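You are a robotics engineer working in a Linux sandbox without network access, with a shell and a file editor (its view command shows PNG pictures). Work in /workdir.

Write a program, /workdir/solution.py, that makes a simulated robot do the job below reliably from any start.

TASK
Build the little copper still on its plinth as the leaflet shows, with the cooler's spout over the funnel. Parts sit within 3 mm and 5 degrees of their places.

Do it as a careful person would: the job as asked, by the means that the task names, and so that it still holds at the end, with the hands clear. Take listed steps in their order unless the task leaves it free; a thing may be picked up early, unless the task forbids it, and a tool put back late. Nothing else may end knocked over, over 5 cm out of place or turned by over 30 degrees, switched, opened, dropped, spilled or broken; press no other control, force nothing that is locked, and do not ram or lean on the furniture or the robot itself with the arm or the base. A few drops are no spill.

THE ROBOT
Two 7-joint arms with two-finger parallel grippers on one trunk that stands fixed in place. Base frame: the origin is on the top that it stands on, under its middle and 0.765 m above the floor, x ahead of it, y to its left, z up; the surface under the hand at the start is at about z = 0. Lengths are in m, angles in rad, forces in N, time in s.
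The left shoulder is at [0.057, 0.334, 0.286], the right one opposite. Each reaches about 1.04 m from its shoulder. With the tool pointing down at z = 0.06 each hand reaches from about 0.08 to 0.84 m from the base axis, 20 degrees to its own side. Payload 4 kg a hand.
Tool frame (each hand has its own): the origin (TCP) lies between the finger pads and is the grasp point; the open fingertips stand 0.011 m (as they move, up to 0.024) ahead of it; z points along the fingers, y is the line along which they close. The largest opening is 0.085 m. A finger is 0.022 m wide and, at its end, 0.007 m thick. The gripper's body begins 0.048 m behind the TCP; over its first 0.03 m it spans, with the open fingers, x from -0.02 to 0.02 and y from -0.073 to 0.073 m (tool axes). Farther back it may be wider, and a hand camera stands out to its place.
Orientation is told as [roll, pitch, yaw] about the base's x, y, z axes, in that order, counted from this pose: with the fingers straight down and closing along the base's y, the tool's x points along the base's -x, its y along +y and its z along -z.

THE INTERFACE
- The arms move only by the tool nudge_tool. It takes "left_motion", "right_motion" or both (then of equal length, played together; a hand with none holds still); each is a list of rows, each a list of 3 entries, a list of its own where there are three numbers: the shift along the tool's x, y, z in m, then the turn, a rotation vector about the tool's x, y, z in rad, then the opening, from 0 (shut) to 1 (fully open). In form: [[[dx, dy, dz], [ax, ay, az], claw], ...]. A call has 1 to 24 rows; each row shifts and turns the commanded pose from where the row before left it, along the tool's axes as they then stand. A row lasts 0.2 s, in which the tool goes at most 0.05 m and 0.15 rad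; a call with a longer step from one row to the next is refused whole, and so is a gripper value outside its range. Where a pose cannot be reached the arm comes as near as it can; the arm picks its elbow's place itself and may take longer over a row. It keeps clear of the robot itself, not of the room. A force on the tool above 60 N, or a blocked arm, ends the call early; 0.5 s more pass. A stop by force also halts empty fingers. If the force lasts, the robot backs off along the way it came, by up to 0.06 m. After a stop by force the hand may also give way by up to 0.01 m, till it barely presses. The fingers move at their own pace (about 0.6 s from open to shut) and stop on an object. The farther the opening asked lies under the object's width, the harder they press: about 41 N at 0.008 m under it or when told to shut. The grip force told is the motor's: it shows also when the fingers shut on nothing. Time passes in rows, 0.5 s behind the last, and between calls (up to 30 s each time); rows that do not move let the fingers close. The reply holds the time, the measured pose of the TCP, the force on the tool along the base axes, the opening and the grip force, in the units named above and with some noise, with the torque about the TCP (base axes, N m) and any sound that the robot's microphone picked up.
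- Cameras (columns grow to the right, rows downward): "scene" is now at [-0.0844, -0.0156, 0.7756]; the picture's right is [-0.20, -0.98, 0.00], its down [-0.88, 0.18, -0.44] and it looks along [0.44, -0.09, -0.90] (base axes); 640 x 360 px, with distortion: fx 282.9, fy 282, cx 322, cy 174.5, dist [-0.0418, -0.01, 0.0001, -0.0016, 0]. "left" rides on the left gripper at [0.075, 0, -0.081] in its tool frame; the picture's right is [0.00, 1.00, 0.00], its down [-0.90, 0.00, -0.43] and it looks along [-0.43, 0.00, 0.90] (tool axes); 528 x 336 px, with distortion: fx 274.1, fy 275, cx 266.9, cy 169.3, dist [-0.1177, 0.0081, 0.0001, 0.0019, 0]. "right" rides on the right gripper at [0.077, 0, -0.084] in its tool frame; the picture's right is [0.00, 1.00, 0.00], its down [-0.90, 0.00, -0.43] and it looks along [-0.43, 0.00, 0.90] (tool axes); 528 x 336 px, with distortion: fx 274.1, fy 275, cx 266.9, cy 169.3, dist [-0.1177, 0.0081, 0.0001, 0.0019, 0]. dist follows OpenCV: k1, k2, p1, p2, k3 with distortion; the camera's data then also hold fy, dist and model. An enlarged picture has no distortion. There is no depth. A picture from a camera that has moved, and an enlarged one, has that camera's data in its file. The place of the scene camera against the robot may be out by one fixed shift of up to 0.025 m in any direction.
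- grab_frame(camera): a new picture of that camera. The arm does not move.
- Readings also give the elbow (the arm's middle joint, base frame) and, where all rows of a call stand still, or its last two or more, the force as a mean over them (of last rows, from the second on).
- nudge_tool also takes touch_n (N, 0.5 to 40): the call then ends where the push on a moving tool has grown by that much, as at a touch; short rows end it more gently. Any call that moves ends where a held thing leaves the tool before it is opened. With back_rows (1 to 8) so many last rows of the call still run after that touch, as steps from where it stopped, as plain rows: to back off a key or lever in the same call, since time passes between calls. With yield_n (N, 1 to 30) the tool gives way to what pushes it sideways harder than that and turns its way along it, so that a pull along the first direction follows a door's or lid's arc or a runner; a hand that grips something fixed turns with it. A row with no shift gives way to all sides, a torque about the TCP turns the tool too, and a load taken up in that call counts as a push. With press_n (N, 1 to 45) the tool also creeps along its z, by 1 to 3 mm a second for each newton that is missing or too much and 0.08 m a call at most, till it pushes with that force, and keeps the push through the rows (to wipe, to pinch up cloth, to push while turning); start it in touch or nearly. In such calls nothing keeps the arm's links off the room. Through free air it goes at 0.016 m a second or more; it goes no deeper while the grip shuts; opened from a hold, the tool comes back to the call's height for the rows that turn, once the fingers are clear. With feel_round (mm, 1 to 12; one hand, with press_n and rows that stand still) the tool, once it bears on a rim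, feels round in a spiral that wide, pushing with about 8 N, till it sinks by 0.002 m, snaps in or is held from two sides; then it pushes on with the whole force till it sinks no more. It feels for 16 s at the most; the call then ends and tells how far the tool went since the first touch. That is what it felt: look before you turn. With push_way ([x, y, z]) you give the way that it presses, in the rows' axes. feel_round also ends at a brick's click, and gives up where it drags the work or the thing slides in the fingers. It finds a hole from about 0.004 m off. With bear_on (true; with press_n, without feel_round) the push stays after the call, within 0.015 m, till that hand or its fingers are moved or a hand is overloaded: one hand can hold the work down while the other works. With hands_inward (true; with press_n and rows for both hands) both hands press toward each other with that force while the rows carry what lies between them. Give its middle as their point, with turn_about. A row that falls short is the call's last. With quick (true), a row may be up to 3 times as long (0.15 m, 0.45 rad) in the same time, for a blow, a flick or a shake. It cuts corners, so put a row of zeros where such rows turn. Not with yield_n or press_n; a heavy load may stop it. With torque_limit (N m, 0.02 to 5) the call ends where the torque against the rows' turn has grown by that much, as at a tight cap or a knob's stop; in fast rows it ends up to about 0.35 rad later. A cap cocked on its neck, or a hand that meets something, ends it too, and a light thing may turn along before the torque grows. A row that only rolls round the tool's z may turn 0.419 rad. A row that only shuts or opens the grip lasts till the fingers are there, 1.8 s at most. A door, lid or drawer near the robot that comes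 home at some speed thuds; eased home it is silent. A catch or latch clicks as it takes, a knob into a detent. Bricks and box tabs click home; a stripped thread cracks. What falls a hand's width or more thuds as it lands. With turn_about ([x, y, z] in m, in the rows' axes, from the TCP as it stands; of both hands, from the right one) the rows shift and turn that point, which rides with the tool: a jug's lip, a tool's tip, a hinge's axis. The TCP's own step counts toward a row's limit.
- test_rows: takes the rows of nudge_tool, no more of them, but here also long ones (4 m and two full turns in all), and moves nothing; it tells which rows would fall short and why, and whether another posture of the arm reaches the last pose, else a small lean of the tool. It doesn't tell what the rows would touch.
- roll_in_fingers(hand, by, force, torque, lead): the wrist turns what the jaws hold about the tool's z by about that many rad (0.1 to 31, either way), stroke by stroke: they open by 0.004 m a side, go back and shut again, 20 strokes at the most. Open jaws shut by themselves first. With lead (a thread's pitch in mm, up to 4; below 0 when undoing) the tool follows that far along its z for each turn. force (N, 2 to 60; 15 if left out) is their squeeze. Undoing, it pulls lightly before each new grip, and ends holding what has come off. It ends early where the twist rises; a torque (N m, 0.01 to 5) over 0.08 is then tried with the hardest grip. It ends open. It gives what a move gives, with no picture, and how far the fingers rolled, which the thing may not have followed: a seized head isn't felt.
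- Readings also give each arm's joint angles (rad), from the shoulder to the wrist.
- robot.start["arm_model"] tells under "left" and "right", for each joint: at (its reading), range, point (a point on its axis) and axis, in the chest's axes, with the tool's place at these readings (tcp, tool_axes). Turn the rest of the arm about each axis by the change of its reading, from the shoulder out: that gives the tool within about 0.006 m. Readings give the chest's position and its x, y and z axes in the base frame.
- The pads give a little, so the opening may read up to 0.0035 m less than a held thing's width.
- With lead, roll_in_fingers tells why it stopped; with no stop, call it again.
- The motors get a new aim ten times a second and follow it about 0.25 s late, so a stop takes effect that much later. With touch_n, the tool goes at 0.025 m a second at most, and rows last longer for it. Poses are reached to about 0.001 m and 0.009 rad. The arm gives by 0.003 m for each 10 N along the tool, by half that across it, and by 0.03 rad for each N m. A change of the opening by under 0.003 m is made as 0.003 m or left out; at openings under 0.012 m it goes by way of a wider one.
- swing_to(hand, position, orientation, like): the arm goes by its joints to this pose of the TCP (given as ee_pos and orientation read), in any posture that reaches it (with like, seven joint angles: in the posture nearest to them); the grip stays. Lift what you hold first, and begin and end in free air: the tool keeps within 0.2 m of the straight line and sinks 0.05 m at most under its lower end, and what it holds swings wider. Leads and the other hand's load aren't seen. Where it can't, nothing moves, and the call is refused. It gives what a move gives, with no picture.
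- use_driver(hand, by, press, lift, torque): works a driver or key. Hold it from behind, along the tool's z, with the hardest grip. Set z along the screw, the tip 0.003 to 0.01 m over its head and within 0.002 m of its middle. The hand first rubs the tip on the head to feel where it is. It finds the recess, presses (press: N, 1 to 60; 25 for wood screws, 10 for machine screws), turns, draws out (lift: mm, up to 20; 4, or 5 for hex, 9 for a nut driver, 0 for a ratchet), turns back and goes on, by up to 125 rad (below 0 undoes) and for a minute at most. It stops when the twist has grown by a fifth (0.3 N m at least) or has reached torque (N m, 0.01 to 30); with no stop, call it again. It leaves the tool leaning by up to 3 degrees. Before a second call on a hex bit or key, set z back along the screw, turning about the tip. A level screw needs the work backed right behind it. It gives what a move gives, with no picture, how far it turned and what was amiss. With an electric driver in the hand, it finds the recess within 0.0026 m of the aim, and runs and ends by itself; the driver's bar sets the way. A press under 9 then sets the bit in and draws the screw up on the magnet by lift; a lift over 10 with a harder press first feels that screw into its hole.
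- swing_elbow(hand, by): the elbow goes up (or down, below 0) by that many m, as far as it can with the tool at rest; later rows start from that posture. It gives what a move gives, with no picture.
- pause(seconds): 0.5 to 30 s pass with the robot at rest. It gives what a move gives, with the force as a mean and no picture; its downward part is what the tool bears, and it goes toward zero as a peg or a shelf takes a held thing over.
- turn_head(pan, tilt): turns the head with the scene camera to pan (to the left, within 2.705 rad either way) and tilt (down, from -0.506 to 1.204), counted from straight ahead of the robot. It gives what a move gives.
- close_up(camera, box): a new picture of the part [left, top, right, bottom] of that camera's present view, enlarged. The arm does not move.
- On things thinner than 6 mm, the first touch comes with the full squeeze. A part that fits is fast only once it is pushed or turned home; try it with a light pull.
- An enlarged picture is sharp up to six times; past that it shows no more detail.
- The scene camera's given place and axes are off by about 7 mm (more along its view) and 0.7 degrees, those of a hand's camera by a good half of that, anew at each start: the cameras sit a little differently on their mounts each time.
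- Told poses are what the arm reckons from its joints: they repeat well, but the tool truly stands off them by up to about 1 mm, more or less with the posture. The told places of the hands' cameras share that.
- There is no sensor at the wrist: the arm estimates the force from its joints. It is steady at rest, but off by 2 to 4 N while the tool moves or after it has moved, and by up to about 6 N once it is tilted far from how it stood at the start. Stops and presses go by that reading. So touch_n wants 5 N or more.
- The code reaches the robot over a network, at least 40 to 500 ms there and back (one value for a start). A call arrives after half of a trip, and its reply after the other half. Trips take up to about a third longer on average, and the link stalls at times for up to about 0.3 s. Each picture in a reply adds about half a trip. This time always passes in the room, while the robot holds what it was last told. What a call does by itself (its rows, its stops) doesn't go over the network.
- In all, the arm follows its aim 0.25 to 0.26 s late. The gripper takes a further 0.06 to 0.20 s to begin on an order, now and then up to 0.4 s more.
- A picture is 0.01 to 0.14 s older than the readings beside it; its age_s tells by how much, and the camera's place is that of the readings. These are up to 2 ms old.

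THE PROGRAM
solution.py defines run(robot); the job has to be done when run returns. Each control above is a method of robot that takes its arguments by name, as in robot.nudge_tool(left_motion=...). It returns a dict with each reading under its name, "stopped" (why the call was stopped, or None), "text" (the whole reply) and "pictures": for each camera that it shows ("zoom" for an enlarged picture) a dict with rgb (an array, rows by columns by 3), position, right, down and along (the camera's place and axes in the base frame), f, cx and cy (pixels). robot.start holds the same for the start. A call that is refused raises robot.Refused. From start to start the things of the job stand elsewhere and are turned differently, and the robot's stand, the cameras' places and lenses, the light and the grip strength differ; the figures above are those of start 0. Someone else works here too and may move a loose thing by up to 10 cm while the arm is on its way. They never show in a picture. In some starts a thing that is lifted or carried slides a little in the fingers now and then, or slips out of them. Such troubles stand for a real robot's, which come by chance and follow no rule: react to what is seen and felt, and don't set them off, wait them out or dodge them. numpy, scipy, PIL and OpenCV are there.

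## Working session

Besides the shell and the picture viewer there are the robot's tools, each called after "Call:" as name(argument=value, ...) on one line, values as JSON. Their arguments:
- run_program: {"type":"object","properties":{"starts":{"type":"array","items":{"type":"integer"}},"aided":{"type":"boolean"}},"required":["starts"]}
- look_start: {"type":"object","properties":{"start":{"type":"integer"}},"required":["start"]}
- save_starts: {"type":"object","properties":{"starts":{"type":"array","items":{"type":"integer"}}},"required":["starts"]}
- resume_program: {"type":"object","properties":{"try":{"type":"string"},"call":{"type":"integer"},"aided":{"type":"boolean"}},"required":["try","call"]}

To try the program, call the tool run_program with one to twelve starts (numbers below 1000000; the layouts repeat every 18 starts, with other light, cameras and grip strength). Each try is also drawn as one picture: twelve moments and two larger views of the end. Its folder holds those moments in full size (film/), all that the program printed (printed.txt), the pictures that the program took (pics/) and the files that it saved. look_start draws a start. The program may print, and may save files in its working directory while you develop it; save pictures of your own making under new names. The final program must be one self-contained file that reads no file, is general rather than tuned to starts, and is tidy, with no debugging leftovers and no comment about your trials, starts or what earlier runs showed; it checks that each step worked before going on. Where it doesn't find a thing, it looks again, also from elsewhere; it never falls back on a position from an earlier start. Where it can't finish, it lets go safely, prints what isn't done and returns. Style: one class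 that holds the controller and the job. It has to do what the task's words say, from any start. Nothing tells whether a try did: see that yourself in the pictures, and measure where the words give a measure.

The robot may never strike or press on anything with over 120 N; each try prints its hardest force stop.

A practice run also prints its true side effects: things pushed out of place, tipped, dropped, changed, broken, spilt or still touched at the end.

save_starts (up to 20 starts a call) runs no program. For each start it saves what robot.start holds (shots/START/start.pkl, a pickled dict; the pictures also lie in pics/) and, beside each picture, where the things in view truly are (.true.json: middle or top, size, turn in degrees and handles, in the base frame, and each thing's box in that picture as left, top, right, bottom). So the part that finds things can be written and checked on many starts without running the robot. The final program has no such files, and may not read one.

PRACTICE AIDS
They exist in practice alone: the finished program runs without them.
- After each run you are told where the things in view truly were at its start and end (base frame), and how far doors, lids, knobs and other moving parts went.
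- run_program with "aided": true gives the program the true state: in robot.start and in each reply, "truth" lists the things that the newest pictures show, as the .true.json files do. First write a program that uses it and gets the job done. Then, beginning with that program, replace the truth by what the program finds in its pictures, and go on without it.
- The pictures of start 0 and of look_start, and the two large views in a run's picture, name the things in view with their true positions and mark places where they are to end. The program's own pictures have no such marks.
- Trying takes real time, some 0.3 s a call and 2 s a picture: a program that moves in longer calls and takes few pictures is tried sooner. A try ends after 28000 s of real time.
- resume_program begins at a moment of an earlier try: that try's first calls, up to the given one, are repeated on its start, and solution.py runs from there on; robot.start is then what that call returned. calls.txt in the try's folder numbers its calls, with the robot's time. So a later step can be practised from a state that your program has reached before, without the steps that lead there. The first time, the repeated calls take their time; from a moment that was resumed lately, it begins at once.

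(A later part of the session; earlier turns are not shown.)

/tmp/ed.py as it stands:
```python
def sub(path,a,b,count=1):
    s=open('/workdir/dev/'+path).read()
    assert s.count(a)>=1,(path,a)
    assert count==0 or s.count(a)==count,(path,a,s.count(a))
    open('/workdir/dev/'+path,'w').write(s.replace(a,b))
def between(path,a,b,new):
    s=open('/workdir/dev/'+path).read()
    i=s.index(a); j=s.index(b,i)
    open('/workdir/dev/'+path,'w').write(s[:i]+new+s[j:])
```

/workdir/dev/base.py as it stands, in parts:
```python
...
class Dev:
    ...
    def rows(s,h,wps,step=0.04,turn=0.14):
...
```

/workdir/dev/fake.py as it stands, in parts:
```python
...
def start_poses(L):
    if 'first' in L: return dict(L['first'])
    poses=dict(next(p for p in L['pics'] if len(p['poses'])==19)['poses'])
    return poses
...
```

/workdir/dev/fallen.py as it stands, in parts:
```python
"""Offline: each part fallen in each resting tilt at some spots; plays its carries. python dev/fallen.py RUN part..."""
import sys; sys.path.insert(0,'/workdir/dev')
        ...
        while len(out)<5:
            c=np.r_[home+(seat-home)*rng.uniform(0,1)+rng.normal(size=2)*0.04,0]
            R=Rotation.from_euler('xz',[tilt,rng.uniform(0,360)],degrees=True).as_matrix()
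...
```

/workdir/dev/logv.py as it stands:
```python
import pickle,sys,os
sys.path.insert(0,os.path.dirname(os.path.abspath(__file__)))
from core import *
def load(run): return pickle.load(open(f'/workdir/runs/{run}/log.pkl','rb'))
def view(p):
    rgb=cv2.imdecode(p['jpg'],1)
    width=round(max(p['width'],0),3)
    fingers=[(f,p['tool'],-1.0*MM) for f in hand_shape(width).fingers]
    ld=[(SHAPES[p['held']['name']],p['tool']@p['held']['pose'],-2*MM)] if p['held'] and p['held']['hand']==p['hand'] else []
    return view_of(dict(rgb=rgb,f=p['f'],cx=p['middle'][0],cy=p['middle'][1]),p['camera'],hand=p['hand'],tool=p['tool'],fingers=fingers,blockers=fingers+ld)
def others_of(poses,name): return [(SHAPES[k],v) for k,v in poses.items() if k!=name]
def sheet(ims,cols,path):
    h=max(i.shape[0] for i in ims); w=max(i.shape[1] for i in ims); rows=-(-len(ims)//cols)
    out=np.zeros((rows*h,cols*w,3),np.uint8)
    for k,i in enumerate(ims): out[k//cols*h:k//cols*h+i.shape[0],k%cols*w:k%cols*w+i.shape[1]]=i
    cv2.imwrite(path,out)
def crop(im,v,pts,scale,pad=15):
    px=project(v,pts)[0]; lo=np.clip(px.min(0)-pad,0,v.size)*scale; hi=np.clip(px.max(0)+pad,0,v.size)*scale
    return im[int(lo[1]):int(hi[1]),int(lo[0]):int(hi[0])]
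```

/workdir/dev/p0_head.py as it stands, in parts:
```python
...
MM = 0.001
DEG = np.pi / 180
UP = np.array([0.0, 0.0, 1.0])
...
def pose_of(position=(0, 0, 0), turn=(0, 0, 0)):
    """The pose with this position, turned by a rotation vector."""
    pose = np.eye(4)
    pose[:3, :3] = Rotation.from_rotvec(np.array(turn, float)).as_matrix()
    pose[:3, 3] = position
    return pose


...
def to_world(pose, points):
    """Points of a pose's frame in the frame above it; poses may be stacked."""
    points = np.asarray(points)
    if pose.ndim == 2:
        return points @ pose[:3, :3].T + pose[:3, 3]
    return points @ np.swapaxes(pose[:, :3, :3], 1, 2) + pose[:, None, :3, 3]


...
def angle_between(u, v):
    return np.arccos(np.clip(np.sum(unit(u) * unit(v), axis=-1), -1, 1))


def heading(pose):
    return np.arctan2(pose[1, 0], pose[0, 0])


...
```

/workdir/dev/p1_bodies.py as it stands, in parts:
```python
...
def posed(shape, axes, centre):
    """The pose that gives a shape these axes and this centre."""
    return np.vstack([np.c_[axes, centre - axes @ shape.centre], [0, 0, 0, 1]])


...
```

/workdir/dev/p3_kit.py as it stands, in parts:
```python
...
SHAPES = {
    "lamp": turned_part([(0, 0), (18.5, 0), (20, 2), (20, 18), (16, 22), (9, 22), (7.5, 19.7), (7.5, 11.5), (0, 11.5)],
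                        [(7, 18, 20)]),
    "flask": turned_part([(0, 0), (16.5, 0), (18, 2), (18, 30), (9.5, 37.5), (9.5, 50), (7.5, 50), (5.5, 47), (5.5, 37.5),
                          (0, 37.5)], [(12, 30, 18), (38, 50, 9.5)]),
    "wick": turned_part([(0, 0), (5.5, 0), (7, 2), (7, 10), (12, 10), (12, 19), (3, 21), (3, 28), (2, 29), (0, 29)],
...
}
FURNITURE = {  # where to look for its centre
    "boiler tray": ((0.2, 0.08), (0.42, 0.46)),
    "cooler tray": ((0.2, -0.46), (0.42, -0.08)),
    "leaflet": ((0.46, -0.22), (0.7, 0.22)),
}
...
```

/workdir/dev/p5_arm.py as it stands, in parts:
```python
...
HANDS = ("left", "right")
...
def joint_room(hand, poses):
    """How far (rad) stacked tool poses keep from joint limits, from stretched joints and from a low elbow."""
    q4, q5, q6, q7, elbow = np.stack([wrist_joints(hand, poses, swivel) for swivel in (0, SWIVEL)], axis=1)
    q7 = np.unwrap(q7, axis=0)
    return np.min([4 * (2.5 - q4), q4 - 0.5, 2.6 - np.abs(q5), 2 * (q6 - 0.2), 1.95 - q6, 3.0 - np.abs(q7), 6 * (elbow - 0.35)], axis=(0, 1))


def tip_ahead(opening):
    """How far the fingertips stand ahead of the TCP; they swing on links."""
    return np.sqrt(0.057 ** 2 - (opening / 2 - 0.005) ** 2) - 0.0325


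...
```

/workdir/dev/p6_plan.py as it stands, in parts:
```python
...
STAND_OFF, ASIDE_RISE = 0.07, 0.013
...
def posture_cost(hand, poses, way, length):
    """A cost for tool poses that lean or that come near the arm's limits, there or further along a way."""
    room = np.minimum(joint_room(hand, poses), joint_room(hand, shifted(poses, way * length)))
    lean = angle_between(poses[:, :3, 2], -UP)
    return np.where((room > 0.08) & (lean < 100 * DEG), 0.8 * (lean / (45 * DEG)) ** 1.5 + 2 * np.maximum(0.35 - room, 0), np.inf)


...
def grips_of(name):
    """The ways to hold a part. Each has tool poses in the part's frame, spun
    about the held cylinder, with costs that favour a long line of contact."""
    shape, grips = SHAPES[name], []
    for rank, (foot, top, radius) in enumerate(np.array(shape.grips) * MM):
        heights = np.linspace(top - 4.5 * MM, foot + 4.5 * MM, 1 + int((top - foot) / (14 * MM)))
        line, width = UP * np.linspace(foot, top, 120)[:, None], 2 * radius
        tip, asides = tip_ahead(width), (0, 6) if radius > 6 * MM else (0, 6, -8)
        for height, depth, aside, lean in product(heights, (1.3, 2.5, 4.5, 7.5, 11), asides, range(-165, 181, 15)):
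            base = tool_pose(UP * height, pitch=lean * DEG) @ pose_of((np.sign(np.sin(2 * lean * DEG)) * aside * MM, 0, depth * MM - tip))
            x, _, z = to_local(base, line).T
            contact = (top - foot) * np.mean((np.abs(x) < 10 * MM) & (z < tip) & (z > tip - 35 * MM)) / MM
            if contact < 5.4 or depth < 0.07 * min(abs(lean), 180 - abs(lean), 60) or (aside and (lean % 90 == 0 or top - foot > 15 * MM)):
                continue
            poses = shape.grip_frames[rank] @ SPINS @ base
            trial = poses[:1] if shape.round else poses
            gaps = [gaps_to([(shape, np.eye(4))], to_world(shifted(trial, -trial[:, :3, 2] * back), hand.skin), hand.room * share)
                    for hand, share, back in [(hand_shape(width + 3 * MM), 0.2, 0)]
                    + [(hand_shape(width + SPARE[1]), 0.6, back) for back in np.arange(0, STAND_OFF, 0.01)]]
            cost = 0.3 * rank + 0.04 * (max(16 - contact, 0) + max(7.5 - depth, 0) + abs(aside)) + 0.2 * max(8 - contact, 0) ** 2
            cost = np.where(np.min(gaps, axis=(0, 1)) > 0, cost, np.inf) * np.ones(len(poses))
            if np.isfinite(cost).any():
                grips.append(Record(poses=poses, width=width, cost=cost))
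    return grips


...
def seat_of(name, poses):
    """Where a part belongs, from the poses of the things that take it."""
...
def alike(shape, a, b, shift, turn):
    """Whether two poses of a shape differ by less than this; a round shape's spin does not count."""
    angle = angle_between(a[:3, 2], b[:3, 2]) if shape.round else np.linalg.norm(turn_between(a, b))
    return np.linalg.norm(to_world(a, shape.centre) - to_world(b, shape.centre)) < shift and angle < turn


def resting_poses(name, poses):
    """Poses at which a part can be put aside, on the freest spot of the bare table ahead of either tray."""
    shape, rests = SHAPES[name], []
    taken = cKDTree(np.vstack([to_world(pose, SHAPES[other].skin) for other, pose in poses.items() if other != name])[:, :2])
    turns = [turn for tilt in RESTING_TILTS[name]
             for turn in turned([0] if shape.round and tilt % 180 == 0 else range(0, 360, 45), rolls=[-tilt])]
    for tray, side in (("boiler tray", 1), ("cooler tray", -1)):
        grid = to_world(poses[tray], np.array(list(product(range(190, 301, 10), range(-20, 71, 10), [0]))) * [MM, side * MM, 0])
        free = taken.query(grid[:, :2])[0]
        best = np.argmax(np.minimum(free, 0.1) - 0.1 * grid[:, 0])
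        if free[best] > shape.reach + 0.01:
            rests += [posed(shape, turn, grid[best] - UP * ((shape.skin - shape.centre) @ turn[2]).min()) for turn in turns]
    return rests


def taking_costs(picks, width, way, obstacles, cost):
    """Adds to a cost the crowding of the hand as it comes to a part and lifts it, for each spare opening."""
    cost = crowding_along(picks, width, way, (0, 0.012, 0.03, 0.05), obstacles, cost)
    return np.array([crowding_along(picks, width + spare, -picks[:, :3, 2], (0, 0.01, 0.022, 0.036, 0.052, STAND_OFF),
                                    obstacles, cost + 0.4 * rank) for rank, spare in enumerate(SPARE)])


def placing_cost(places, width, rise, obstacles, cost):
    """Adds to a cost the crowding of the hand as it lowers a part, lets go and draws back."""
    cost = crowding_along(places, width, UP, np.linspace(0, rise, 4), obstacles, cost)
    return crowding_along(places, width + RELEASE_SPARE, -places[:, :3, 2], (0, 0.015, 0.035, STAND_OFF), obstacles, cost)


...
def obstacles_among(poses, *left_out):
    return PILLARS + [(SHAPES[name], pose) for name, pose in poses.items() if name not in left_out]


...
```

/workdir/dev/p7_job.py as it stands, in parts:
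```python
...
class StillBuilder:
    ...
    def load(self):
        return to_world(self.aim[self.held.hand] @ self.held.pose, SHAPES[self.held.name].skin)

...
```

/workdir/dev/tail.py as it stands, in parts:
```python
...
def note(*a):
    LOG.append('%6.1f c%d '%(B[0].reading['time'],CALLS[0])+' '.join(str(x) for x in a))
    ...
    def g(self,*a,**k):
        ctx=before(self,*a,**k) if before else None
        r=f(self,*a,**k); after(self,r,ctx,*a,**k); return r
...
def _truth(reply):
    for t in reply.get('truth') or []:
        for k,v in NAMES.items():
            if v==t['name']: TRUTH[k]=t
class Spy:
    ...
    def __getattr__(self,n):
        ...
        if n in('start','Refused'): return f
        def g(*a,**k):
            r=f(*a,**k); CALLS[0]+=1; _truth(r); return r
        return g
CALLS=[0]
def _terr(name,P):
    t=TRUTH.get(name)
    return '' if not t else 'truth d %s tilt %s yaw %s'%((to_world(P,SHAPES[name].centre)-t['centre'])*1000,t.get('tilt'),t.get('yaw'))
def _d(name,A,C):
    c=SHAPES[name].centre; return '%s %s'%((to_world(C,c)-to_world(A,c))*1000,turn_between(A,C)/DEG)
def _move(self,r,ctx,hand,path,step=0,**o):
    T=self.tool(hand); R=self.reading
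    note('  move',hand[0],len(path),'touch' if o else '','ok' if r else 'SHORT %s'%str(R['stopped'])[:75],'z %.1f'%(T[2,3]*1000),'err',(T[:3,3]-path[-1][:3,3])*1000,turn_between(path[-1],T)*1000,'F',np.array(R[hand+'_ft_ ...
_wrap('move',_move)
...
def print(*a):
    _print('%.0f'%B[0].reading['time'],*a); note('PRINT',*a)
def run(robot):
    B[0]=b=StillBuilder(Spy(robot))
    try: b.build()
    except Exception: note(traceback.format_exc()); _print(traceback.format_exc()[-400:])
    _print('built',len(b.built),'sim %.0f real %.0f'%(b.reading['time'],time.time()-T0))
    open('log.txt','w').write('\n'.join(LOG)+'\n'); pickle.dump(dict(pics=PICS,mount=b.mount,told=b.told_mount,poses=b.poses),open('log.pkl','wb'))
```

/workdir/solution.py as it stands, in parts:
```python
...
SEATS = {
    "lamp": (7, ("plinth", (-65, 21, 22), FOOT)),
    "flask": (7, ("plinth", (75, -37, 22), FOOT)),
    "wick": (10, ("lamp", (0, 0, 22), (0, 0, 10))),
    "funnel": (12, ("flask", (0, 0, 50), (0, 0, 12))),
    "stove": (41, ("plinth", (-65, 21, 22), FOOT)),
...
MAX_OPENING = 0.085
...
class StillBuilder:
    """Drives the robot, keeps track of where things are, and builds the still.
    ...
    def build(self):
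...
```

```bash
cd /workdir; export OMP_NUM_THREADS=1 OPENBLAS_NUM_THREADS=1; python - <<'E'
import sys; sys.path.insert(0,'/tmp')
from ed import *
sub('tail.py','''        def g(*a,**k):
            r=f(*a,**k); CALLS[0]+=1; _truth(r); return r
        return g
''','''        def g(*a,**k):
            b=B[0]
            if n=='nudge_tool' and b and b.held and b.held.name in DROP and b.held.hand+'_motion' in k:
                key=b.held.hand+'_motion'; rows=k[key]; DROP[b.held.name]-=len(rows)
                if DROP[b.held.name]<0:
                    r0=len(rows)+DROP.pop(b.held.name); claw=rows[0][2]; wide=min(1,(b.held.width+0.006)/MAX_OPENING); still=[[0,0,0],[0,0,0]]
                    k[key]=rows[:r0]+[still+[wide]]*3+[still+[claw]]*2; r=f(*a,**k); CALLS[0]+=1
                    note('INJECT',b.held.name,'z %.0f'%(r[b.held.hand+'_ee_pos'][2]*1000)); return r
            r=f(*a,**k); CALLS[0]+=1; _truth(r); return r
        return g
DROP={}; DROP_SHARE=0; DROP_ALWAYS=[]
''')
sub('tail.py','''    B[0]=b=StillBuilder(Spy(robot))
''','''    rng=np.random.default_rng(int(robot.start['pictures']['scene']['rgb'].sum()))
    DROP.update({n:int(rng.integers(3,15)) for n in SEATS if rng.random()<DROP_SHARE or n in DROP_ALWAYS})
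    B[0]=b=StillBuilder(Spy(robot))
''')
sub('fallen.py','rng.uniform(0,1)','rng.uniform(0,0.5)')
E
cat > dev/build.sh <<'E'
#!/bin/sh
# dev/build.sh [dev [share always]]: joins the pieces into solution.py, with the logging tail (and forced drops) if asked
cd /workdir && cat dev/p[0-9]_*.py > solution.py
[ "$1" = dev ] && cat dev/tail.py >> solution.py
[ -n "$2" ] && echo "DROP_SHARE=$2; DROP_ALWAYS='$3'.split()" >> solution.py
python -c "import solution" && wc -l solution.py; rm -rf __pycache__
E
timeout 570 python dev/fallen.py 020_start8 pipe > /tmp/f1.txt 2>&1 & timeout 570 python dev/fake.py 020_start5 020_start7 020_start15 020_start14 > /tmp/f2.txt 2>&1; wait; cat /tmp/f1.txt /tmp/f2.txt
```

```text
pipe 90 FAIL(no gripthe pipe @0.35,-0.16) | FAIL(no gripthe pipe @0.38,-0.17) | L8+L4 | FAIL(no gripthe pipe @0.30,-0.18) | FAIL(no gripthe pipe @0.36,-0.17) 31s
pipe -90 FAIL(no gripthe pipe @0.34,-0.16) | FAIL(no gripthe pipe @0.33,-0.20) | FAIL(no gripthe pipe @0.39,-0.17) | FAIL(no gripthe pipe @0.34,-0.19) | FAIL(no gripthe pipe @0.44,-0.27) 9s
020_start5
The still is built.
   lampR2 flasR1 wickR3 funnR9 funnR1 stovL1 pedeR2 boilL0 tubR0 sealL4 coilL1 coluL0 baskL1 headR0 pipeR0 therL1 | unwinds 0 room 0.17 59s
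020_start7
The still is built.
   lampR2 flasL1 wickL3 funnR1 stovR1 pedeR0 boilL0 tubR0 sealR4 coilR1 coluL0 baskL1 headR0 pipeR0 therL1 | unwinds 0 room 0.16 21s
020_start15
The still is built.
   lampR2 flasR1 wickR4 funnL1 stovL0 pedeR1 boilL0 tubR0 sealL4 coilR1 coluL0 baskL1 headR0 pipeR0 therL1 | unwinds 0 room 0.13 16s
020_start14
The still is built.
   lampR2 flasL0 wickR3 funnL1 stovL1 pedeR2 boilL0 tubR0 sealL4 coilR1 coluL0 baskL1 headR0 pipeR0 therL1 | unwinds 0 room 0.17 18s
```

```bash
cd /tmp; export OMP_NUM_THREADS=1; cat > /tmp/g3.py <<'E'
import sys; sys.path.insert(0,'/workdir/dev')
from fake import *
L=load('020_start8'); poses=start_poses(L); name='pipe'; S=SHAPES[name]; G=grips_of(name)
for n in list(SEATS)[:13]: poses[n]=seat_of(n,poses)
seat=seat_of(name,poses); obs=obstacles_among(poses,name)
def lying(tilt,yaw,c,z):
    R=Rotation.from_euler('xz',[tilt,yaw],degrees=True).as_matrix()
    R=min((R@Rotation.from_rotvec(np.array([140,0,-65])/154.35*a*DEG).as_matrix() for a in (-5.6,5.6)),key=lambda R:(R@[0.4,0,0.9])[2])
    P=posed(S,R,np.r_[c,0]); P[2,3]+=z-to_world(P,S.skin)[:,2].min(); return P
for tilt in (90,-90):
    P=lying(tilt,0,[0.55,-0.25],0); print('tilt',tilt,'leg height',to_world(P,S.grip_frames[1][:3,3])[2])
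    for g in G:
        T=P@g.poses; c=taking_costs(T,g.width,UP,[],g.cost+np.where(T[:,2,2]<0.2,0,np.inf)).min(0)
        for k in np.flatnonzero(np.isfinite(c)):
            Q=(seat@g.poses[k])[None]; lean=angle_between(Q[0,:3,2],-UP)/DEG
            if lean<80: print('  take lean %.0f cost %.1f'%(angle_between(T[k,:3,2],-UP)/DEG,c[k]),'seat lean %.0f'%lean,np.round(Q[0,:3,2],2),'room',[np.round(joint_room(h,Q)[0],2) for h in HANDS],'crowd',placing_cost(Q,g.width,0.011,obs,np.zeros(1)))
E
python g3.py
```

```text
tilt 90 leg height 0.006949061576905671
  take lean 63 cost 3.3 seat lean 43 [-0.55 -0.39 -0.73] room [np.float64(0.59), np.float64(0.01)] crowd [0.]
  take lean 63 cost 3.2 seat lean 43 [-0.55 -0.39 -0.73] room [np.float64(0.6), np.float64(0.02)] crowd [0.]
tilt -90 leg height 0.006949061576905671
  take lean 63 cost 3.3 seat lean 43 [ 0.44 -0.52 -0.73] room [np.float64(-0.09), np.float64(0.17)] crowd [0.]
  take lean 63 cost 3.2 seat lean 43 [ 0.44 -0.52 -0.73] room [np.float64(-0.11), np.float64(0.18)] crowd [0.]
```

```bash
cd /tmp; export OMP_NUM_THREADS=1; cat >> /tmp/g3.py <<'E'
print('reach',S.reach,{k:np.round(poses[k][:2,3],3) for k in FURNITURE},{k:round(heading(poses[k])/DEG) for k in FURNITURE})
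rests=resting_poses(name,poses); print(len(rests),np.unique(np.round([to_world(r,S.centre)[:2] for r in rests],2),axis=0))
for r in rests:
    out=Counter()
    for g in G:
        T=r@g.poses; c=taking_costs(T,g.width,UP,obs,g.cost+np.where(T[:,2,2]<0.2,0,np.inf)).min(0)
        for h in HANDS:
            a=c+posture_cost(h,T,-T[:,:3,2],STAND_OFF); Q=seat@g.poses
            out[h+' take']+=np.isfinite(a).sum(); out[h+' seat']+=np.isfinite(a+posture_cost(h,Q,UP,0.06)).sum()
    print(np.round(to_world(r,S.centre)[:2],2),round(heading(r)/DEG),round(r[2,1]),{k:int(v) for k,v in out.items()})
E
python g3.py | tail -n +7
```

```text
reach 0.08820049438981428 {'boiler tray': array([0.325, 0.333]), 'cooler tray': array([ 0.298, -0.226]), 'leaflet': array([0.468, 0.05 ])} {'boiler tray': 0, 'cooler tray': -1, 'leaflet': 1}
32 [[ 0.54 -0.3 ]
 [ 0.57  0.36]]
[0.57 0.36] 0 -1 {'left take': 14, 'left seat': 0, 'right take': 0, 'right seat': 0}
[0.57 0.36] 45 -1 {'left take': 4, 'left seat': 0, 'right take': 0, 'right seat': 0}
[0.57 0.36] 90 -1 {'left take': 6, 'left seat': 0, 'right take': 0, 'right seat': 0}
[0.57 0.36] 135 -1 {'left take': 9, 'left seat': 0, 'right take': 0, 'right seat': 0}
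[0.57 0.36] 180 -1 {'left take': 6, 'left seat': 0, 'right take': 0, 'right seat': 0}
[0.57 0.36] -135 -1 {'left take': 2, 'left seat': 0, 'right take': 0, 'right seat': 0}
[0.57 0.36] -90 -1 {'left take': 4, 'left seat': 0, 'right take': 0, 'right seat': 0}
[0.57 0.36] -45 -1 {'left take': 10, 'left seat': 0, 'right take': 0, 'right seat': 0}
[0.57 0.36] 0 1 {'left take': 2, 'left seat': 0, 'right take': 0, 'right seat': 0}
[0.57 0.36] 45 1 {'left take': 10, 'left seat': 0, 'right take': 0, 'right seat': 0}
[0.57 0.36] 90 1 {'left take': 4, 'left seat': 0, 'right take': 0, 'right seat': 0}
[0.57 0.36] 135 1 {'left take': 3, 'left seat': 0, 'right take': 0, 'right seat': 0}
[0.57 0.36] 180 1 {'left take': 8, 'left seat': 2, 'right take': 0, 'right seat': 0}
[0.57 0.36] -135 1 {'left take': 15, 'left seat': 7, 'right take': 0, 'right seat': 0}
[0.57 0.36] -90 1 {'left take': 3, 'left seat': 0, 'right take': 0, 'right seat': 0}
[0.57 0.36] -45 1 {'left take': 0, 'left seat': 0, 'right take': 0, 'right seat': 0}
[ 0.54 -0.3 ] 0 -1 {'left take': 1, 'left seat': 0, 'right take': 7, 'right seat': 0}
[ 0.54 -0.3 ] 45 -1 {'left take': 10, 'left seat': 0, 'right take': 5, 'right seat': 0}
[ 0.54 -0.3 ] 90 -1 {'left take': 0, 'left seat': 0, 'right take': 5, 'right seat': 0}
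[ 0.54 -0.3 ] 135 -1 {'left take': 0, 'left seat': 0, 'right take': 10, 'right seat': 0}
[ 0.54 -0.3 ] 180 -1 {'left take': 1, 'left seat': 0, 'right take': 14, 'right seat': 0}
[ 0.54 -0.3 ] -135 -1 {'left take': 6, 'left seat': 0, 'right take': 3, 'right seat': 0}
[ 0.54 -0.3 ] -90 -1 {'left take': 0, 'left seat': 0, 'right take': 7, 'right seat': 0}
[ 0.54 -0.3 ] -45 -1 {'left take': 0, 'left seat': 0, 'right take': 12, 'right seat': 0}
[ 0.54 -0.3 ] 0 1 {'left take': 0, 'left seat': 0, 'right take': 15, 'right seat': 0}
[ 0.54 -0.3 ] 45 1 {'left take': 0, 'left seat': 0, 'right take': 15, 'right seat': 0}
[ 0.54 -0.3 ] 90 1 {'left take': 0, 'left seat': 0, 'right take': 6, 'right seat': 0}
[ 0.54 -0.3 ] 135 1 {'left take': 6, 'left seat': 0, 'right take': 5, 'right seat': 0}
[ 0.54 -0.3 ] 180 1 {'left take': 0, 'left seat': 0, 'right take': 4, 'right seat': 0}
[ 0.54 -0.3 ] -135 1 {'left take': 1, 'left seat': 0, 'right take': 12, 'right seat': 0}
[ 0.54 -0.3 ] -90 1 {'left take': 9, 'left seat': 7, 'right take': 8, 'right seat': 0}
[ 0.54 -0.3 ] -45 1 {'left take': 0, 'left seat': 0, 'right take': 4, 'right seat': 0}
```

```bash
cd /workdir; export OMP_NUM_THREADS=1 OPENBLAS_NUM_THREADS=1; python - <<'E'
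import sys; sys.path.insert(0,'/tmp')
from ed import *
sub('p3_kit.py','''FURNITURE = {''','''PIPE_STAND = pose_of((115 * MM, 0, 8 * MM), UP * -90 * DEG)  # in the bushes of the cooler tray
FURNITURE = {''')
sub('p6_plan.py','''    """Poses at which a part can be put aside, on the freest spot of the bare table ahead of either tray."""
    shape, rests = SHAPES[name], []
''','''    """Poses at which a part can be put aside: on the freest spot of the bare table ahead
    of either tray, and for a pipe that has left them, in its bushes."""
    shape, stand = SHAPES[name], poses["cooler tray"] @ PIPE_STAND
    rests = [stand] if name == "pipe" and not (name in poses and alike(shape, poses[name], stand, 0.01, 10 * DEG)) else []
''')
E
timeout 570 python dev/fallen.py 020_start8 pipe > /tmp/f1.txt 2>&1 & (timeout 280 python dev/fallen.py 020_start7 pipe;  timeout 280 python dev/fallen.py 018_start11 pipe) > /tmp/f2.txt 2>&1; wait; cat /tmp/f1.txt /tmp/f2.txt
```

```text
pipe 90 FAIL(no gripthe pipe @0.35,-0.16) | FAIL(no gripthe pipe @0.38,-0.17) | L8+L4 | FAIL(no gripthe pipe @0.30,-0.18) | FAIL(no gripthe pipe @0.36,-0.17) 29s
pipe -90 L15+L9+L5+R0 | FAIL(no gripthe pipe @0.33,-0.20) | FAIL(no gripthe pipe @0.39,-0.17) | FAIL(no gripthe pipe @0.34,-0.19) | R8+L6+R0 21s
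pipe 90 FAIL(no gripthe pipe @0.35,-0.31) | R4 | FAIL(no gripthe pipe @0.30,-0.33) | L6 | FAIL(no gripthe pipe @0.34,-0.35) 26s
pipe -90 FAIL(no gripthe pipe @0.34,-0.34) | R7+R5 | FAIL(no gripthe pipe @0.35,-0.34) | FAIL(no gripthe pipe @0.38,-0.27) | R16+R8+R5 17s
pipe 90 FAIL(no gripthe pipe @0.35,-0.20) | FAIL(no gripthe pipe @0.38,-0.21) | FAIL(no gripthe pipe @0.30,-0.22) | FAIL(no gripthe pipe @0.33,-0.24) | FAIL(no gripthe pipe @0.33,-0.20) 28s
pipe -90 FAIL(no gripthe pipe @0.34,-0.23) | R7+R4 | FAIL(no gripthe pipe @0.35,-0.23) | R15+R7+R4 | FAIL(no gripthe pipe @0.38,-0.31) 18s
```

```bash
cd /workdir; export OMP_NUM_THREADS=1 OPENBLAS_NUM_THREADS=1; python - <<'E'
import sys; sys.path.insert(0,'/tmp')
from ed import *
sub('p6_plan.py','''        tip, asides = tip_ahead(width), (0, 6) if radius > 6 * MM else (0, 6, -8)
        for height, depth, aside, lean in product(heights, (1.3, 2.5, 4.5, 7.5, 11), asides, range(-165, 181, 15)):''',
'''        tip, thin = tip_ahead(width), radius < 6 * MM
        depths, asides = ((3.2, 4.5, 7.5, 11), (0, 6, -8)) if thin else ((1.3, 2.5, 4.5, 7.5, 11), (0, 6))
        for height, depth, aside, lean in product(heights, depths, asides, range(-165, 181, 15)):''')
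sub('p6_plan.py','''            if contact < 5.4 or depth < 0.07 * min(abs(lean), 180 - abs(lean), 60) or (aside and (lean % 90 == 0 or top - foot > 15 * MM)):
''','''            shallow = depth < 0.07 * min(abs(lean), 180 - abs(lean), 45 if thin else 60)
            if contact < 5.4 or shallow or (aside and (lean % 90 == 0 or top - foot > 15 * MM)):
''')
E
timeout 570 python dev/fallen.py 020_start8 pipe > /tmp/f1.txt 2>&1 & (timeout 280 python dev/fallen.py 020_start7 pipe;  timeout 280 python dev/fallen.py 018_start11 pipe) > /tmp/f2.txt 2>&1; wait; cat /tmp/f1.txt /tmp/f2.txt
```

```text
pipe 90 L8+L4 | R6 | L7+L4 | L8+L4 | L8+L4 44s
pipe -90 L9+L5+R0 | L9+L5+R0 | L9+L5+R0 | L9+L5+R0 | R8+L6+R0 41s
pipe 90 R13+R9+L4 | R4 | FAIL(no gripthe pipe @0.30,-0.33) | L6 | R12+L6+L4 44s
pipe -90 FAIL(no gripthe pipe @0.34,-0.34) | R7+R5 | R9+R5 | L11+L7+L5 | R8+R5 31s
pipe 90 FAIL(no gripthe pipe @0.35,-0.20) | FAIL(no gripthe pipe @0.38,-0.21) | FAIL(no gripthe pipe @0.30,-0.22) | FAIL(no gripthe pipe @0.33,-0.24) | FAIL(no gripthe pipe @0.33,-0.20) 34s
pipe -90 L10+L5+R0 | R6+R4 | R8+R4 | R6 | FAIL(no gripthe pipe @0.38,-0.31) 24s
```

```bash
cd /workdir; dev/build.sh dev 0.25 pipe
```

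```text
1848 solution.py
```

Call:
run_program(starts=[8,12,0,1,2,11], aided=true)

```text
start 8: the program ran to its end; ended at 1811 s after 897 calls; force stops 0; side effects: none; picture: runs/021_start8/film.png
truly, at the start (base frame, m): copper still plinth middle [0.274, 0.06, 0.015], turned -97.0 degrees; spirit lamp middle [0.223, 0.258, 0.019], turned -90.0 degrees; wick holder middle [0.188, 0.311, 0.023], turned 126.0 degrees; still stove middle [0.2, 0.392, 0.035], turned 158.0 degrees; still boiler middle [0.447, 0.388, 0.046], turned -180.0 degrees; still seal ring middle [0.312, 0.407, 0.013], turned -90.0 degrees; still column middle [0.338, 0.33, 0.031], turned -79.0 degrees; lavender basket middle [0.395, 0.249, 0.034], turned -136.0 degrees; still head middle [0.331, -0.154, 0.038], turned -91.0 degrees; lavender water flask middle [0.253, -0.124, 0.033], turned 155.0 degrees; tiny enamel funnel middle [0.151, -0.229, 0.015], turned 161.0 degrees; cooler pedestal middle [0.194, -0.297, 0.048], turned -91.0 degrees; little cooler tub middle [0.314, -0.304, 0.042], turned -76.0 degrees; cooling coil middle [0.237, -0.208, 0.045], turned -9.0 degrees; swan neck pipe middle [0.414, -0.229, 0.051], turned -91.0 degrees; still thermometer middle [0.236, 0.316, 0.02], turned -25.0 degrees
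truly, at the end (base frame, m): copper still plinth middle [0.274, 0.06, 0.015], turned -97.0 degrees; still stove middle [0.304, 0.122, 0.049], turned 171.0 degrees; still boiler middle [0.303, 0.123, 0.106], turned 173.0 degrees; still seal ring middle [0.303, 0.123, 0.13], turned -102.0 degrees; still column middle [0.304, 0.123, 0.157], turned -86.0 degrees; lavender basket middle [0.303, 0.124, 0.169], turned -143.0 degrees; still head middle [0.303, 0.124, 0.203], turned 120.0 degrees; lavender water flask middle [0.229, -0.009, 0.047], turned 147.0 degrees; tiny enamel funnel middle [0.229, -0.009, 0.075], turned 166.0 degrees; cooler pedestal middle [0.286, -0.017, 0.062], turned -98.0 degrees; little cooler tub middle [0.27, -0.015, 0.128], turned -97.0 degrees; cooling coil middle [0.286, -0.015, 0.143], turned -97.0 degrees; swan neck pipe middle [0.294, 0.055, 0.212], turned -97.0 degrees; still thermometer middle [0.303, 0.124, 0.251], turned 171.0 degrees
200 the lamp slipped out of the fingers
543 the stove slipped out of the fingers
1126 the head slipped out of the fingers
1381 the coil is not where it was
1520 the head is not where it was
1811 The still is built.
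built 15 sim 1811 real 2003

start 12: the program ran to its end; ended at 774 s after 318 calls; force stops 0; side effects: none; picture: runs/021_start12/film.png
truly, at the start (base frame, m): copper still plinth middle [0.268, 0.015, 0.015], turned -87.0 degrees; spirit lamp middle [0.205, 0.21, 0.019], turned -91.0 degrees; wick holder middle [0.137, 0.311, 0.012], turned -46.0 degrees; still stove middle [0.179, 0.381, 0.033], turned -156.0 degrees; still boiler middle [0.466, 0.341, 0.043], turned -63.0 degrees; still seal ring middle [0.297, 0.357, 0.013], turned -91.0 degrees; still column middle [0.297, 0.209, 0.031], turned -91.0 degrees; lavender basket middle [0.395, 0.215, 0.034], turned -91.0 degrees; still head middle [0.31, -0.188, 0.038], turned 53.0 degrees; lavender water flask middle [0.171, -0.171, 0.033], turned -69.0 degrees; tiny enamel funnel middle [0.374, -0.271, 0.023], turned 176.0 degrees; cooler pedestal middle [0.202, -0.298, 0.048], turned -80.0 degrees; little cooler tub middle [0.314, -0.353, 0.042], turned -76.0 degrees; cooling coil middle [0.271, -0.272, 0.045], turned -91.0 degrees; swan neck pipe middle [0.414, -0.279, 0.051], turned -91.0 degrees; still thermometer middle [0.32, 0.273, 0.02], turned -144.0 degrees
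truly, at the end (base frame, m): copper still plinth middle [0.268, 0.015, 0.015], turned -87.0 degrees; spirit lamp middle [0.286, 0.082, 0.033], turned -85.0 degrees; wick holder middle [0.137, 0.311, 0.012], turned -46.0 degrees; still stove middle [0.179, 0.381, 0.033], turned -156.0 degrees; still boiler middle [0.466, 0.341, 0.043], turned -63.0 degrees; still seal ring middle [0.297, 0.357, 0.013], turned -91.0 degrees; still column middle [0.297, 0.209, 0.031], turned -91.0 degrees; lavender basket middle [0.395, 0.215, 0.034], turned -91.0 degrees; still head middle [0.31, -0.188, 0.038], turned 53.0 degrees; lavender water flask middle [0.182, -0.113, 0.018], turned -4.0 degrees; tiny enamel funnel middle [0.374, -0.271, 0.023], turned 176.0 degrees; cooler pedestal middle [0.202, -0.298, 0.048], turned -80.0 degrees; little cooler tub middle [0.314, -0.353, 0.042], turned -76.0 degrees; cooling coil middle [0.271, -0.272, 0.045], turned -91.0 degrees; swan neck pipe middle [0.414, -0.279, 0.051], turned -91.0 degrees; still thermometer middle [0.32, 0.273, 0.02], turned -144.0 degrees
218 the flask slipped out of the fingers
336 no grip can take the flask
420 no grip can take the flask
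508 no grip can take the flask
594 no grip can take the flask
677 no grip can take the flask
768 no grip can take the flask
774 Not built in: flask, wick, funnel, stove, pedestal, boiler, tub, seal, coil, column, basket, head, pipe, thermometer
built 1 sim 774 real 886

start 0: the program ran to its end; ended at 2831 s after 1185 calls; force stops 0; side effects: none; picture: runs/021_start0/film.png
truly, at the start (base frame, m): copper still plinth middle [0.284, 0.018, 0.015], turned -90.0 degrees; spirit lamp middle [0.205, 0.21, 0.019], turned -91.0 degrees; wick holder middle [0.178, 0.275, 0.023], turned -150.0 degrees; still stove middle [0.197, 0.354, 0.035], turned -48.0 degrees; still boiler middle [0.428, 0.383, 0.046], turned -51.0 degrees; still seal ring middle [0.298, 0.357, 0.013], turned -91.0 degrees; still column middle [0.296, 0.223, 0.031], turned 93.0 degrees; lavender basket middle [0.369, 0.21, 0.034], turned 48.0 degrees; still head middle [0.353, -0.252, 0.038], turned -97.0 degrees; lavender water flask middle [0.167, -0.247, 0.033], turned 78.0 degrees; tiny enamel funnel middle [0.306, -0.161, 0.015], turned 137.0 degrees; cooler pedestal middle [0.194, -0.347, 0.048], turned -91.0 degrees; little cooler tub middle [0.314, -0.354, 0.042], turned -76.0 degrees; cooling coil middle [0.254, -0.258, 0.045], turned 172.0 degrees; swan neck pipe middle [0.414, -0.279, 0.051], turned -91.0 degrees; still thermometer middle [0.46, 0.282, 0.012], turned -93.0 degrees
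truly, at the end (base frame, m): copper still plinth middle [0.283, 0.018, 0.015], turned -90.0 degrees; still stove middle [0.305, 0.083, 0.049], turned -47.0 degrees; still boiler middle [0.304, 0.083, 0.106], turned -51.0 degrees; still seal ring middle [0.303, 0.082, 0.13], turned -91.0 degrees; still column middle [0.304, 0.083, 0.157], turned 94.0 degrees; lavender basket middle [0.303, 0.082, 0.169], turned 48.0 degrees; still head middle [0.304, 0.083, 0.203], turned -95.0 degrees; lavender water flask middle [0.248, -0.058, 0.047], turned 80.0 degrees; tiny enamel funnel middle [0.248, -0.059, 0.075], turned 137.0 degrees; cooler pedestal middle [0.306, -0.057, 0.062], turned -91.0 degrees; little cooler tub middle [0.289, -0.058, 0.129], turned -90.0 degrees; cooling coil middle [0.305, -0.057, 0.143], turned -90.0 degrees; swan neck pipe middle [0.399, 0.003, 0.009], turned -71.0 degrees; still thermometer middle [0.459, 0.281, 0.012], turned -33.0 degrees
274 the flask slipped out of the fingers
572 the stove slipped out of the fingers
950 the seal slipped out of the fingers
1176 the coil slipped out of the fingers
1443 the basket slipped out of the fingers
1634 the head slipped out of the fingers
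1838 the pipe slipped out of the fingers
2074 the pipe is not where it was
2343 no grip can take the pipe
2436 no grip can take the pipe
2534 no grip can take the pipe
2629 no grip can take the pipe
2722 no grip can take the pipe
2822 no grip can take the pipe
2831 Not built in: pipe, thermometer
built 13 sim 2831 real 3181

start 1: the program ran to its end; ended at 2043 s after 1079 calls; force stops 0; side effects: none; picture: runs/021_start1/film.png
truly, at the start (base frame, m): copper still plinth middle [0.281, -0.007, 0.015], turned -88.0 degrees; spirit lamp middle [0.205, 0.21, 0.019], turned -91.0 degrees; wick holder middle [0.25, 0.3, 0.023], turned 175.0 degrees; still stove middle [0.208, 0.359, 0.035], turned -91.0 degrees; still boiler middle [0.45, 0.312, 0.046], turned -31.0 degrees; still seal ring middle [0.309, 0.396, 0.012], turned 21.0 degrees; still column middle [0.297, 0.209, 0.031], turned -91.0 degrees; lavender basket middle [0.395, 0.215, 0.034], turned -91.0 degrees; still head middle [0.354, -0.224, 0.038], turned 85.0 degrees; lavender water flask middle [0.263, -0.209, 0.033], turned 100.0 degrees; tiny enamel funnel middle [0.151, -0.262, 0.015], turned 23.0 degrees; cooler pedestal middle [0.194, -0.347, 0.048], turned -91.0 degrees; little cooler tub middle [0.312, -0.381, 0.042], turned 47.0 degrees; cooling coil middle [0.271, -0.272, 0.045], turned -91.0 degrees; swan neck pipe middle [0.414, -0.279, 0.051], turned -91.0 degrees; still thermometer middle [0.294, 0.268, 0.02], turned -14.0 degrees
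truly, at the end (base frame, m): copper still plinth middle [0.281, -0.007, 0.015], turned -88.0 degrees; still stove middle [0.301, 0.058, 0.049], turned -89.0 degrees; still boiler middle [0.301, 0.058, 0.106], turned -29.0 degrees; still seal ring middle [0.302, 0.057, 0.13], turned -7.0 degrees; still column middle [0.302, 0.057, 0.157], turned -90.0 degrees; lavender basket middle [0.301, 0.056, 0.169], turned -90.0 degrees; still head middle [0.302, 0.057, 0.203], turned 87.0 degrees; lavender water flask middle [0.248, -0.083, 0.047], turned 96.0 degrees; tiny enamel funnel middle [0.248, -0.084, 0.075], turned 25.0 degrees; cooler pedestal middle [0.306, -0.082, 0.062], turned -90.0 degrees; little cooler tub middle [0.29, -0.083, 0.129], turned -88.0 degrees; cooling coil middle [0.306, -0.083, 0.143], turned -88.0 degrees; swan neck pipe middle [0.304, -0.014, 0.212], turned -88.0 degrees; still thermometer middle [0.311, 0.216, 0.017], turned 5.0 degrees
211 the flask slipped out of the fingers
440 the stove slipped out of the fingers
848 the coil slipped out of the fingers
1169 the pipe slipped out of the fingers
1334 the thermometer slipped out of the fingers
1509 the thermometer does not go in
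1671 the fingers did not close on the thermometer as they should
1779 no grip can take the thermometer
1861 no grip can take the thermometer
1943 no grip can take the thermometer
2033 no grip can take the thermometer
2042 Not built in: thermometer
built 14 sim 2042 real 2275

start 2: the program ran to its end; ended at 1743 s after 809 calls; force stops 0; side effects: none; picture: runs/021_start2/film.png
truly, at the start (base frame, m): copper still plinth middle [0.275, 0.004, 0.015], turned -91.0 degrees; spirit lamp middle [0.164, 0.223, 0.018], turned -109.0 degrees; wick holder middle [0.229, 0.261, 0.023], turned 41.0 degrees; still stove middle [0.183, 0.395, 0.032], turned -60.0 degrees; still boiler middle [0.427, 0.404, 0.043], turned -33.0 degrees; still seal ring middle [0.298, 0.357, 0.013], turned -91.0 degrees; still column middle [0.319, 0.185, 0.031], turned -114.0 degrees; lavender basket middle [0.402, 0.25, 0.034], turned -177.0 degrees; still head middle [0.349, -0.21, 0.038], turned 99.0 degrees; lavender water flask middle [0.268, -0.141, 0.028], turned -75.0 degrees; tiny enamel funnel middle [0.166, -0.217, 0.023], turned -46.0 degrees; cooler pedestal middle [0.211, -0.384, 0.048], turned -138.0 degrees; little cooler tub middle [0.314, -0.354, 0.042], turned -76.0 degrees; cooling coil middle [0.271, -0.272, 0.045], turned -91.0 degrees; swan neck pipe middle [0.414, -0.279, 0.051], turned -91.0 degrees; still thermometer middle [0.276, 0.282, 0.02], turned -91.0 degrees
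truly, at the end (base frame, m): copper still plinth middle [0.275, 0.004, 0.015], turned -91.0 degrees; wick holder middle [0.299, 0.069, 0.049], turned 40.0 degrees; still stove middle [0.299, 0.068, 0.049], turned -60.0 degrees; still boiler middle [0.299, 0.067, 0.106], turned -36.0 degrees; still seal ring middle [0.299, 0.067, 0.13], turned -93.0 degrees; still column middle [0.299, 0.067, 0.157], turned -117.0 degrees; lavender basket middle [0.299, 0.066, 0.169], turned 179.0 degrees; still head middle [0.299, 0.066, 0.203], turned 97.0 degrees; lavender water flask middle [0.238, -0.071, 0.047], turned -23.0 degrees; tiny enamel funnel middle [0.238, -0.071, 0.075], turned -47.0 degrees; cooler pedestal middle [0.296, -0.071, 0.062], turned -78.0 degrees; little cooler tub middle [0.28, -0.071, 0.129], turned -92.0 degrees; cooling coil middle [0.297, -0.073, 0.143], turned -92.0 degrees; swan neck pipe middle [0.299, -0.004, 0.212], turned -91.0 degrees; still thermometer middle [0.301, 0.066, 0.251], turned -17.0 degrees
208 the lamp slipped out of the fingers
560 the pedestal slipped out of the fingers
1044 the basket slipped out of the fingers
1279 the pipe slipped out of the fingers
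1743 The still is built.
built 15 sim 1743 real 2455

start 11: the program ran to its end; ended at 2282 s after 1122 calls; force stops 0; side effects: none; picture: runs/021_start11/film.png
truly, at the start (base frame, m): copper still plinth middle [0.304, 0.002, 0.015], turned 71.0 degrees; spirit lamp middle [0.232, 0.222, 0.019], turned -72.0 degrees; wick holder middle [0.213, 0.328, 0.023], turned 4.0 degrees; still stove middle [0.201, 0.407, 0.031], turned -167.0 degrees; still boiler middle [0.43, 0.352, 0.046], turned -138.0 degrees; still seal ring middle [0.318, 0.355, 0.013], turned -92.0 degrees; still column middle [0.315, 0.207, 0.031], turned -92.0 degrees; lavender basket middle [0.449, 0.24, 0.034], turned -1.0 degrees; still head middle [0.327, -0.199, 0.038], turned -89.0 degrees; lavender water flask middle [0.182, -0.213, 0.033], turned 6.0 degrees; tiny enamel funnel middle [0.188, -0.269, 0.023], turned -89.0 degrees; cooler pedestal middle [0.255, -0.195, 0.048], turned 8.0 degrees; little cooler tub middle [0.237, -0.359, 0.042], turned 74.0 degrees; cooling coil middle [0.356, -0.372, 0.045], turned 89.0 degrees; swan neck pipe middle [0.413, -0.271, 0.051], turned -89.0 degrees; still thermometer middle [0.374, 0.22, 0.02], turned -111.0 degrees
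truly, at the end (base frame, m): copper still plinth middle [0.304, 0.002, 0.015], turned 71.0 degrees; still stove middle [0.263, -0.052, 0.049], turned -113.0 degrees; still boiler middle [0.264, -0.053, 0.106], turned -145.0 degrees; still seal ring middle [0.263, -0.052, 0.13], turned -130.0 degrees; still column middle [0.264, -0.052, 0.157], turned -95.0 degrees; lavender basket middle [0.265, -0.053, 0.169], turned -5.0 degrees; still head middle [0.264, -0.052, 0.203], turned -93.0 degrees; lavender water flask middle [0.362, 0.061, 0.047], turned 12.0 degrees; tiny enamel funnel middle [0.363, 0.061, 0.075], turned -81.0 degrees; cooler pedestal middle [0.308, 0.08, 0.062], turned -157.0 degrees; little cooler tub middle [0.324, 0.075, 0.128], turned 71.0 degrees; cooling coil middle [0.31, 0.08, 0.143], turned 71.0 degrees; swan neck pipe middle [0.287, 0.014, 0.212], turned 71.0 degrees; still thermometer middle [0.265, -0.053, 0.251], turned -174.0 degrees
226 the flask slipped out of the fingers
492 the stove slipped out of the fingers
645 the stove is not seen the same way twice
828 the pedestal slipped out of the fingers
1007 the boiler slipped out of the fingers
1322 the coil slipped out of the fingers
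1520 the column slipped out of the fingers
1649 the right hand finds no free way
1785 the column is not seen the same way twice
2062 the pipe slipped out of the fingers
2282 The still is built.
built 15 sim 2282 real 2436
```

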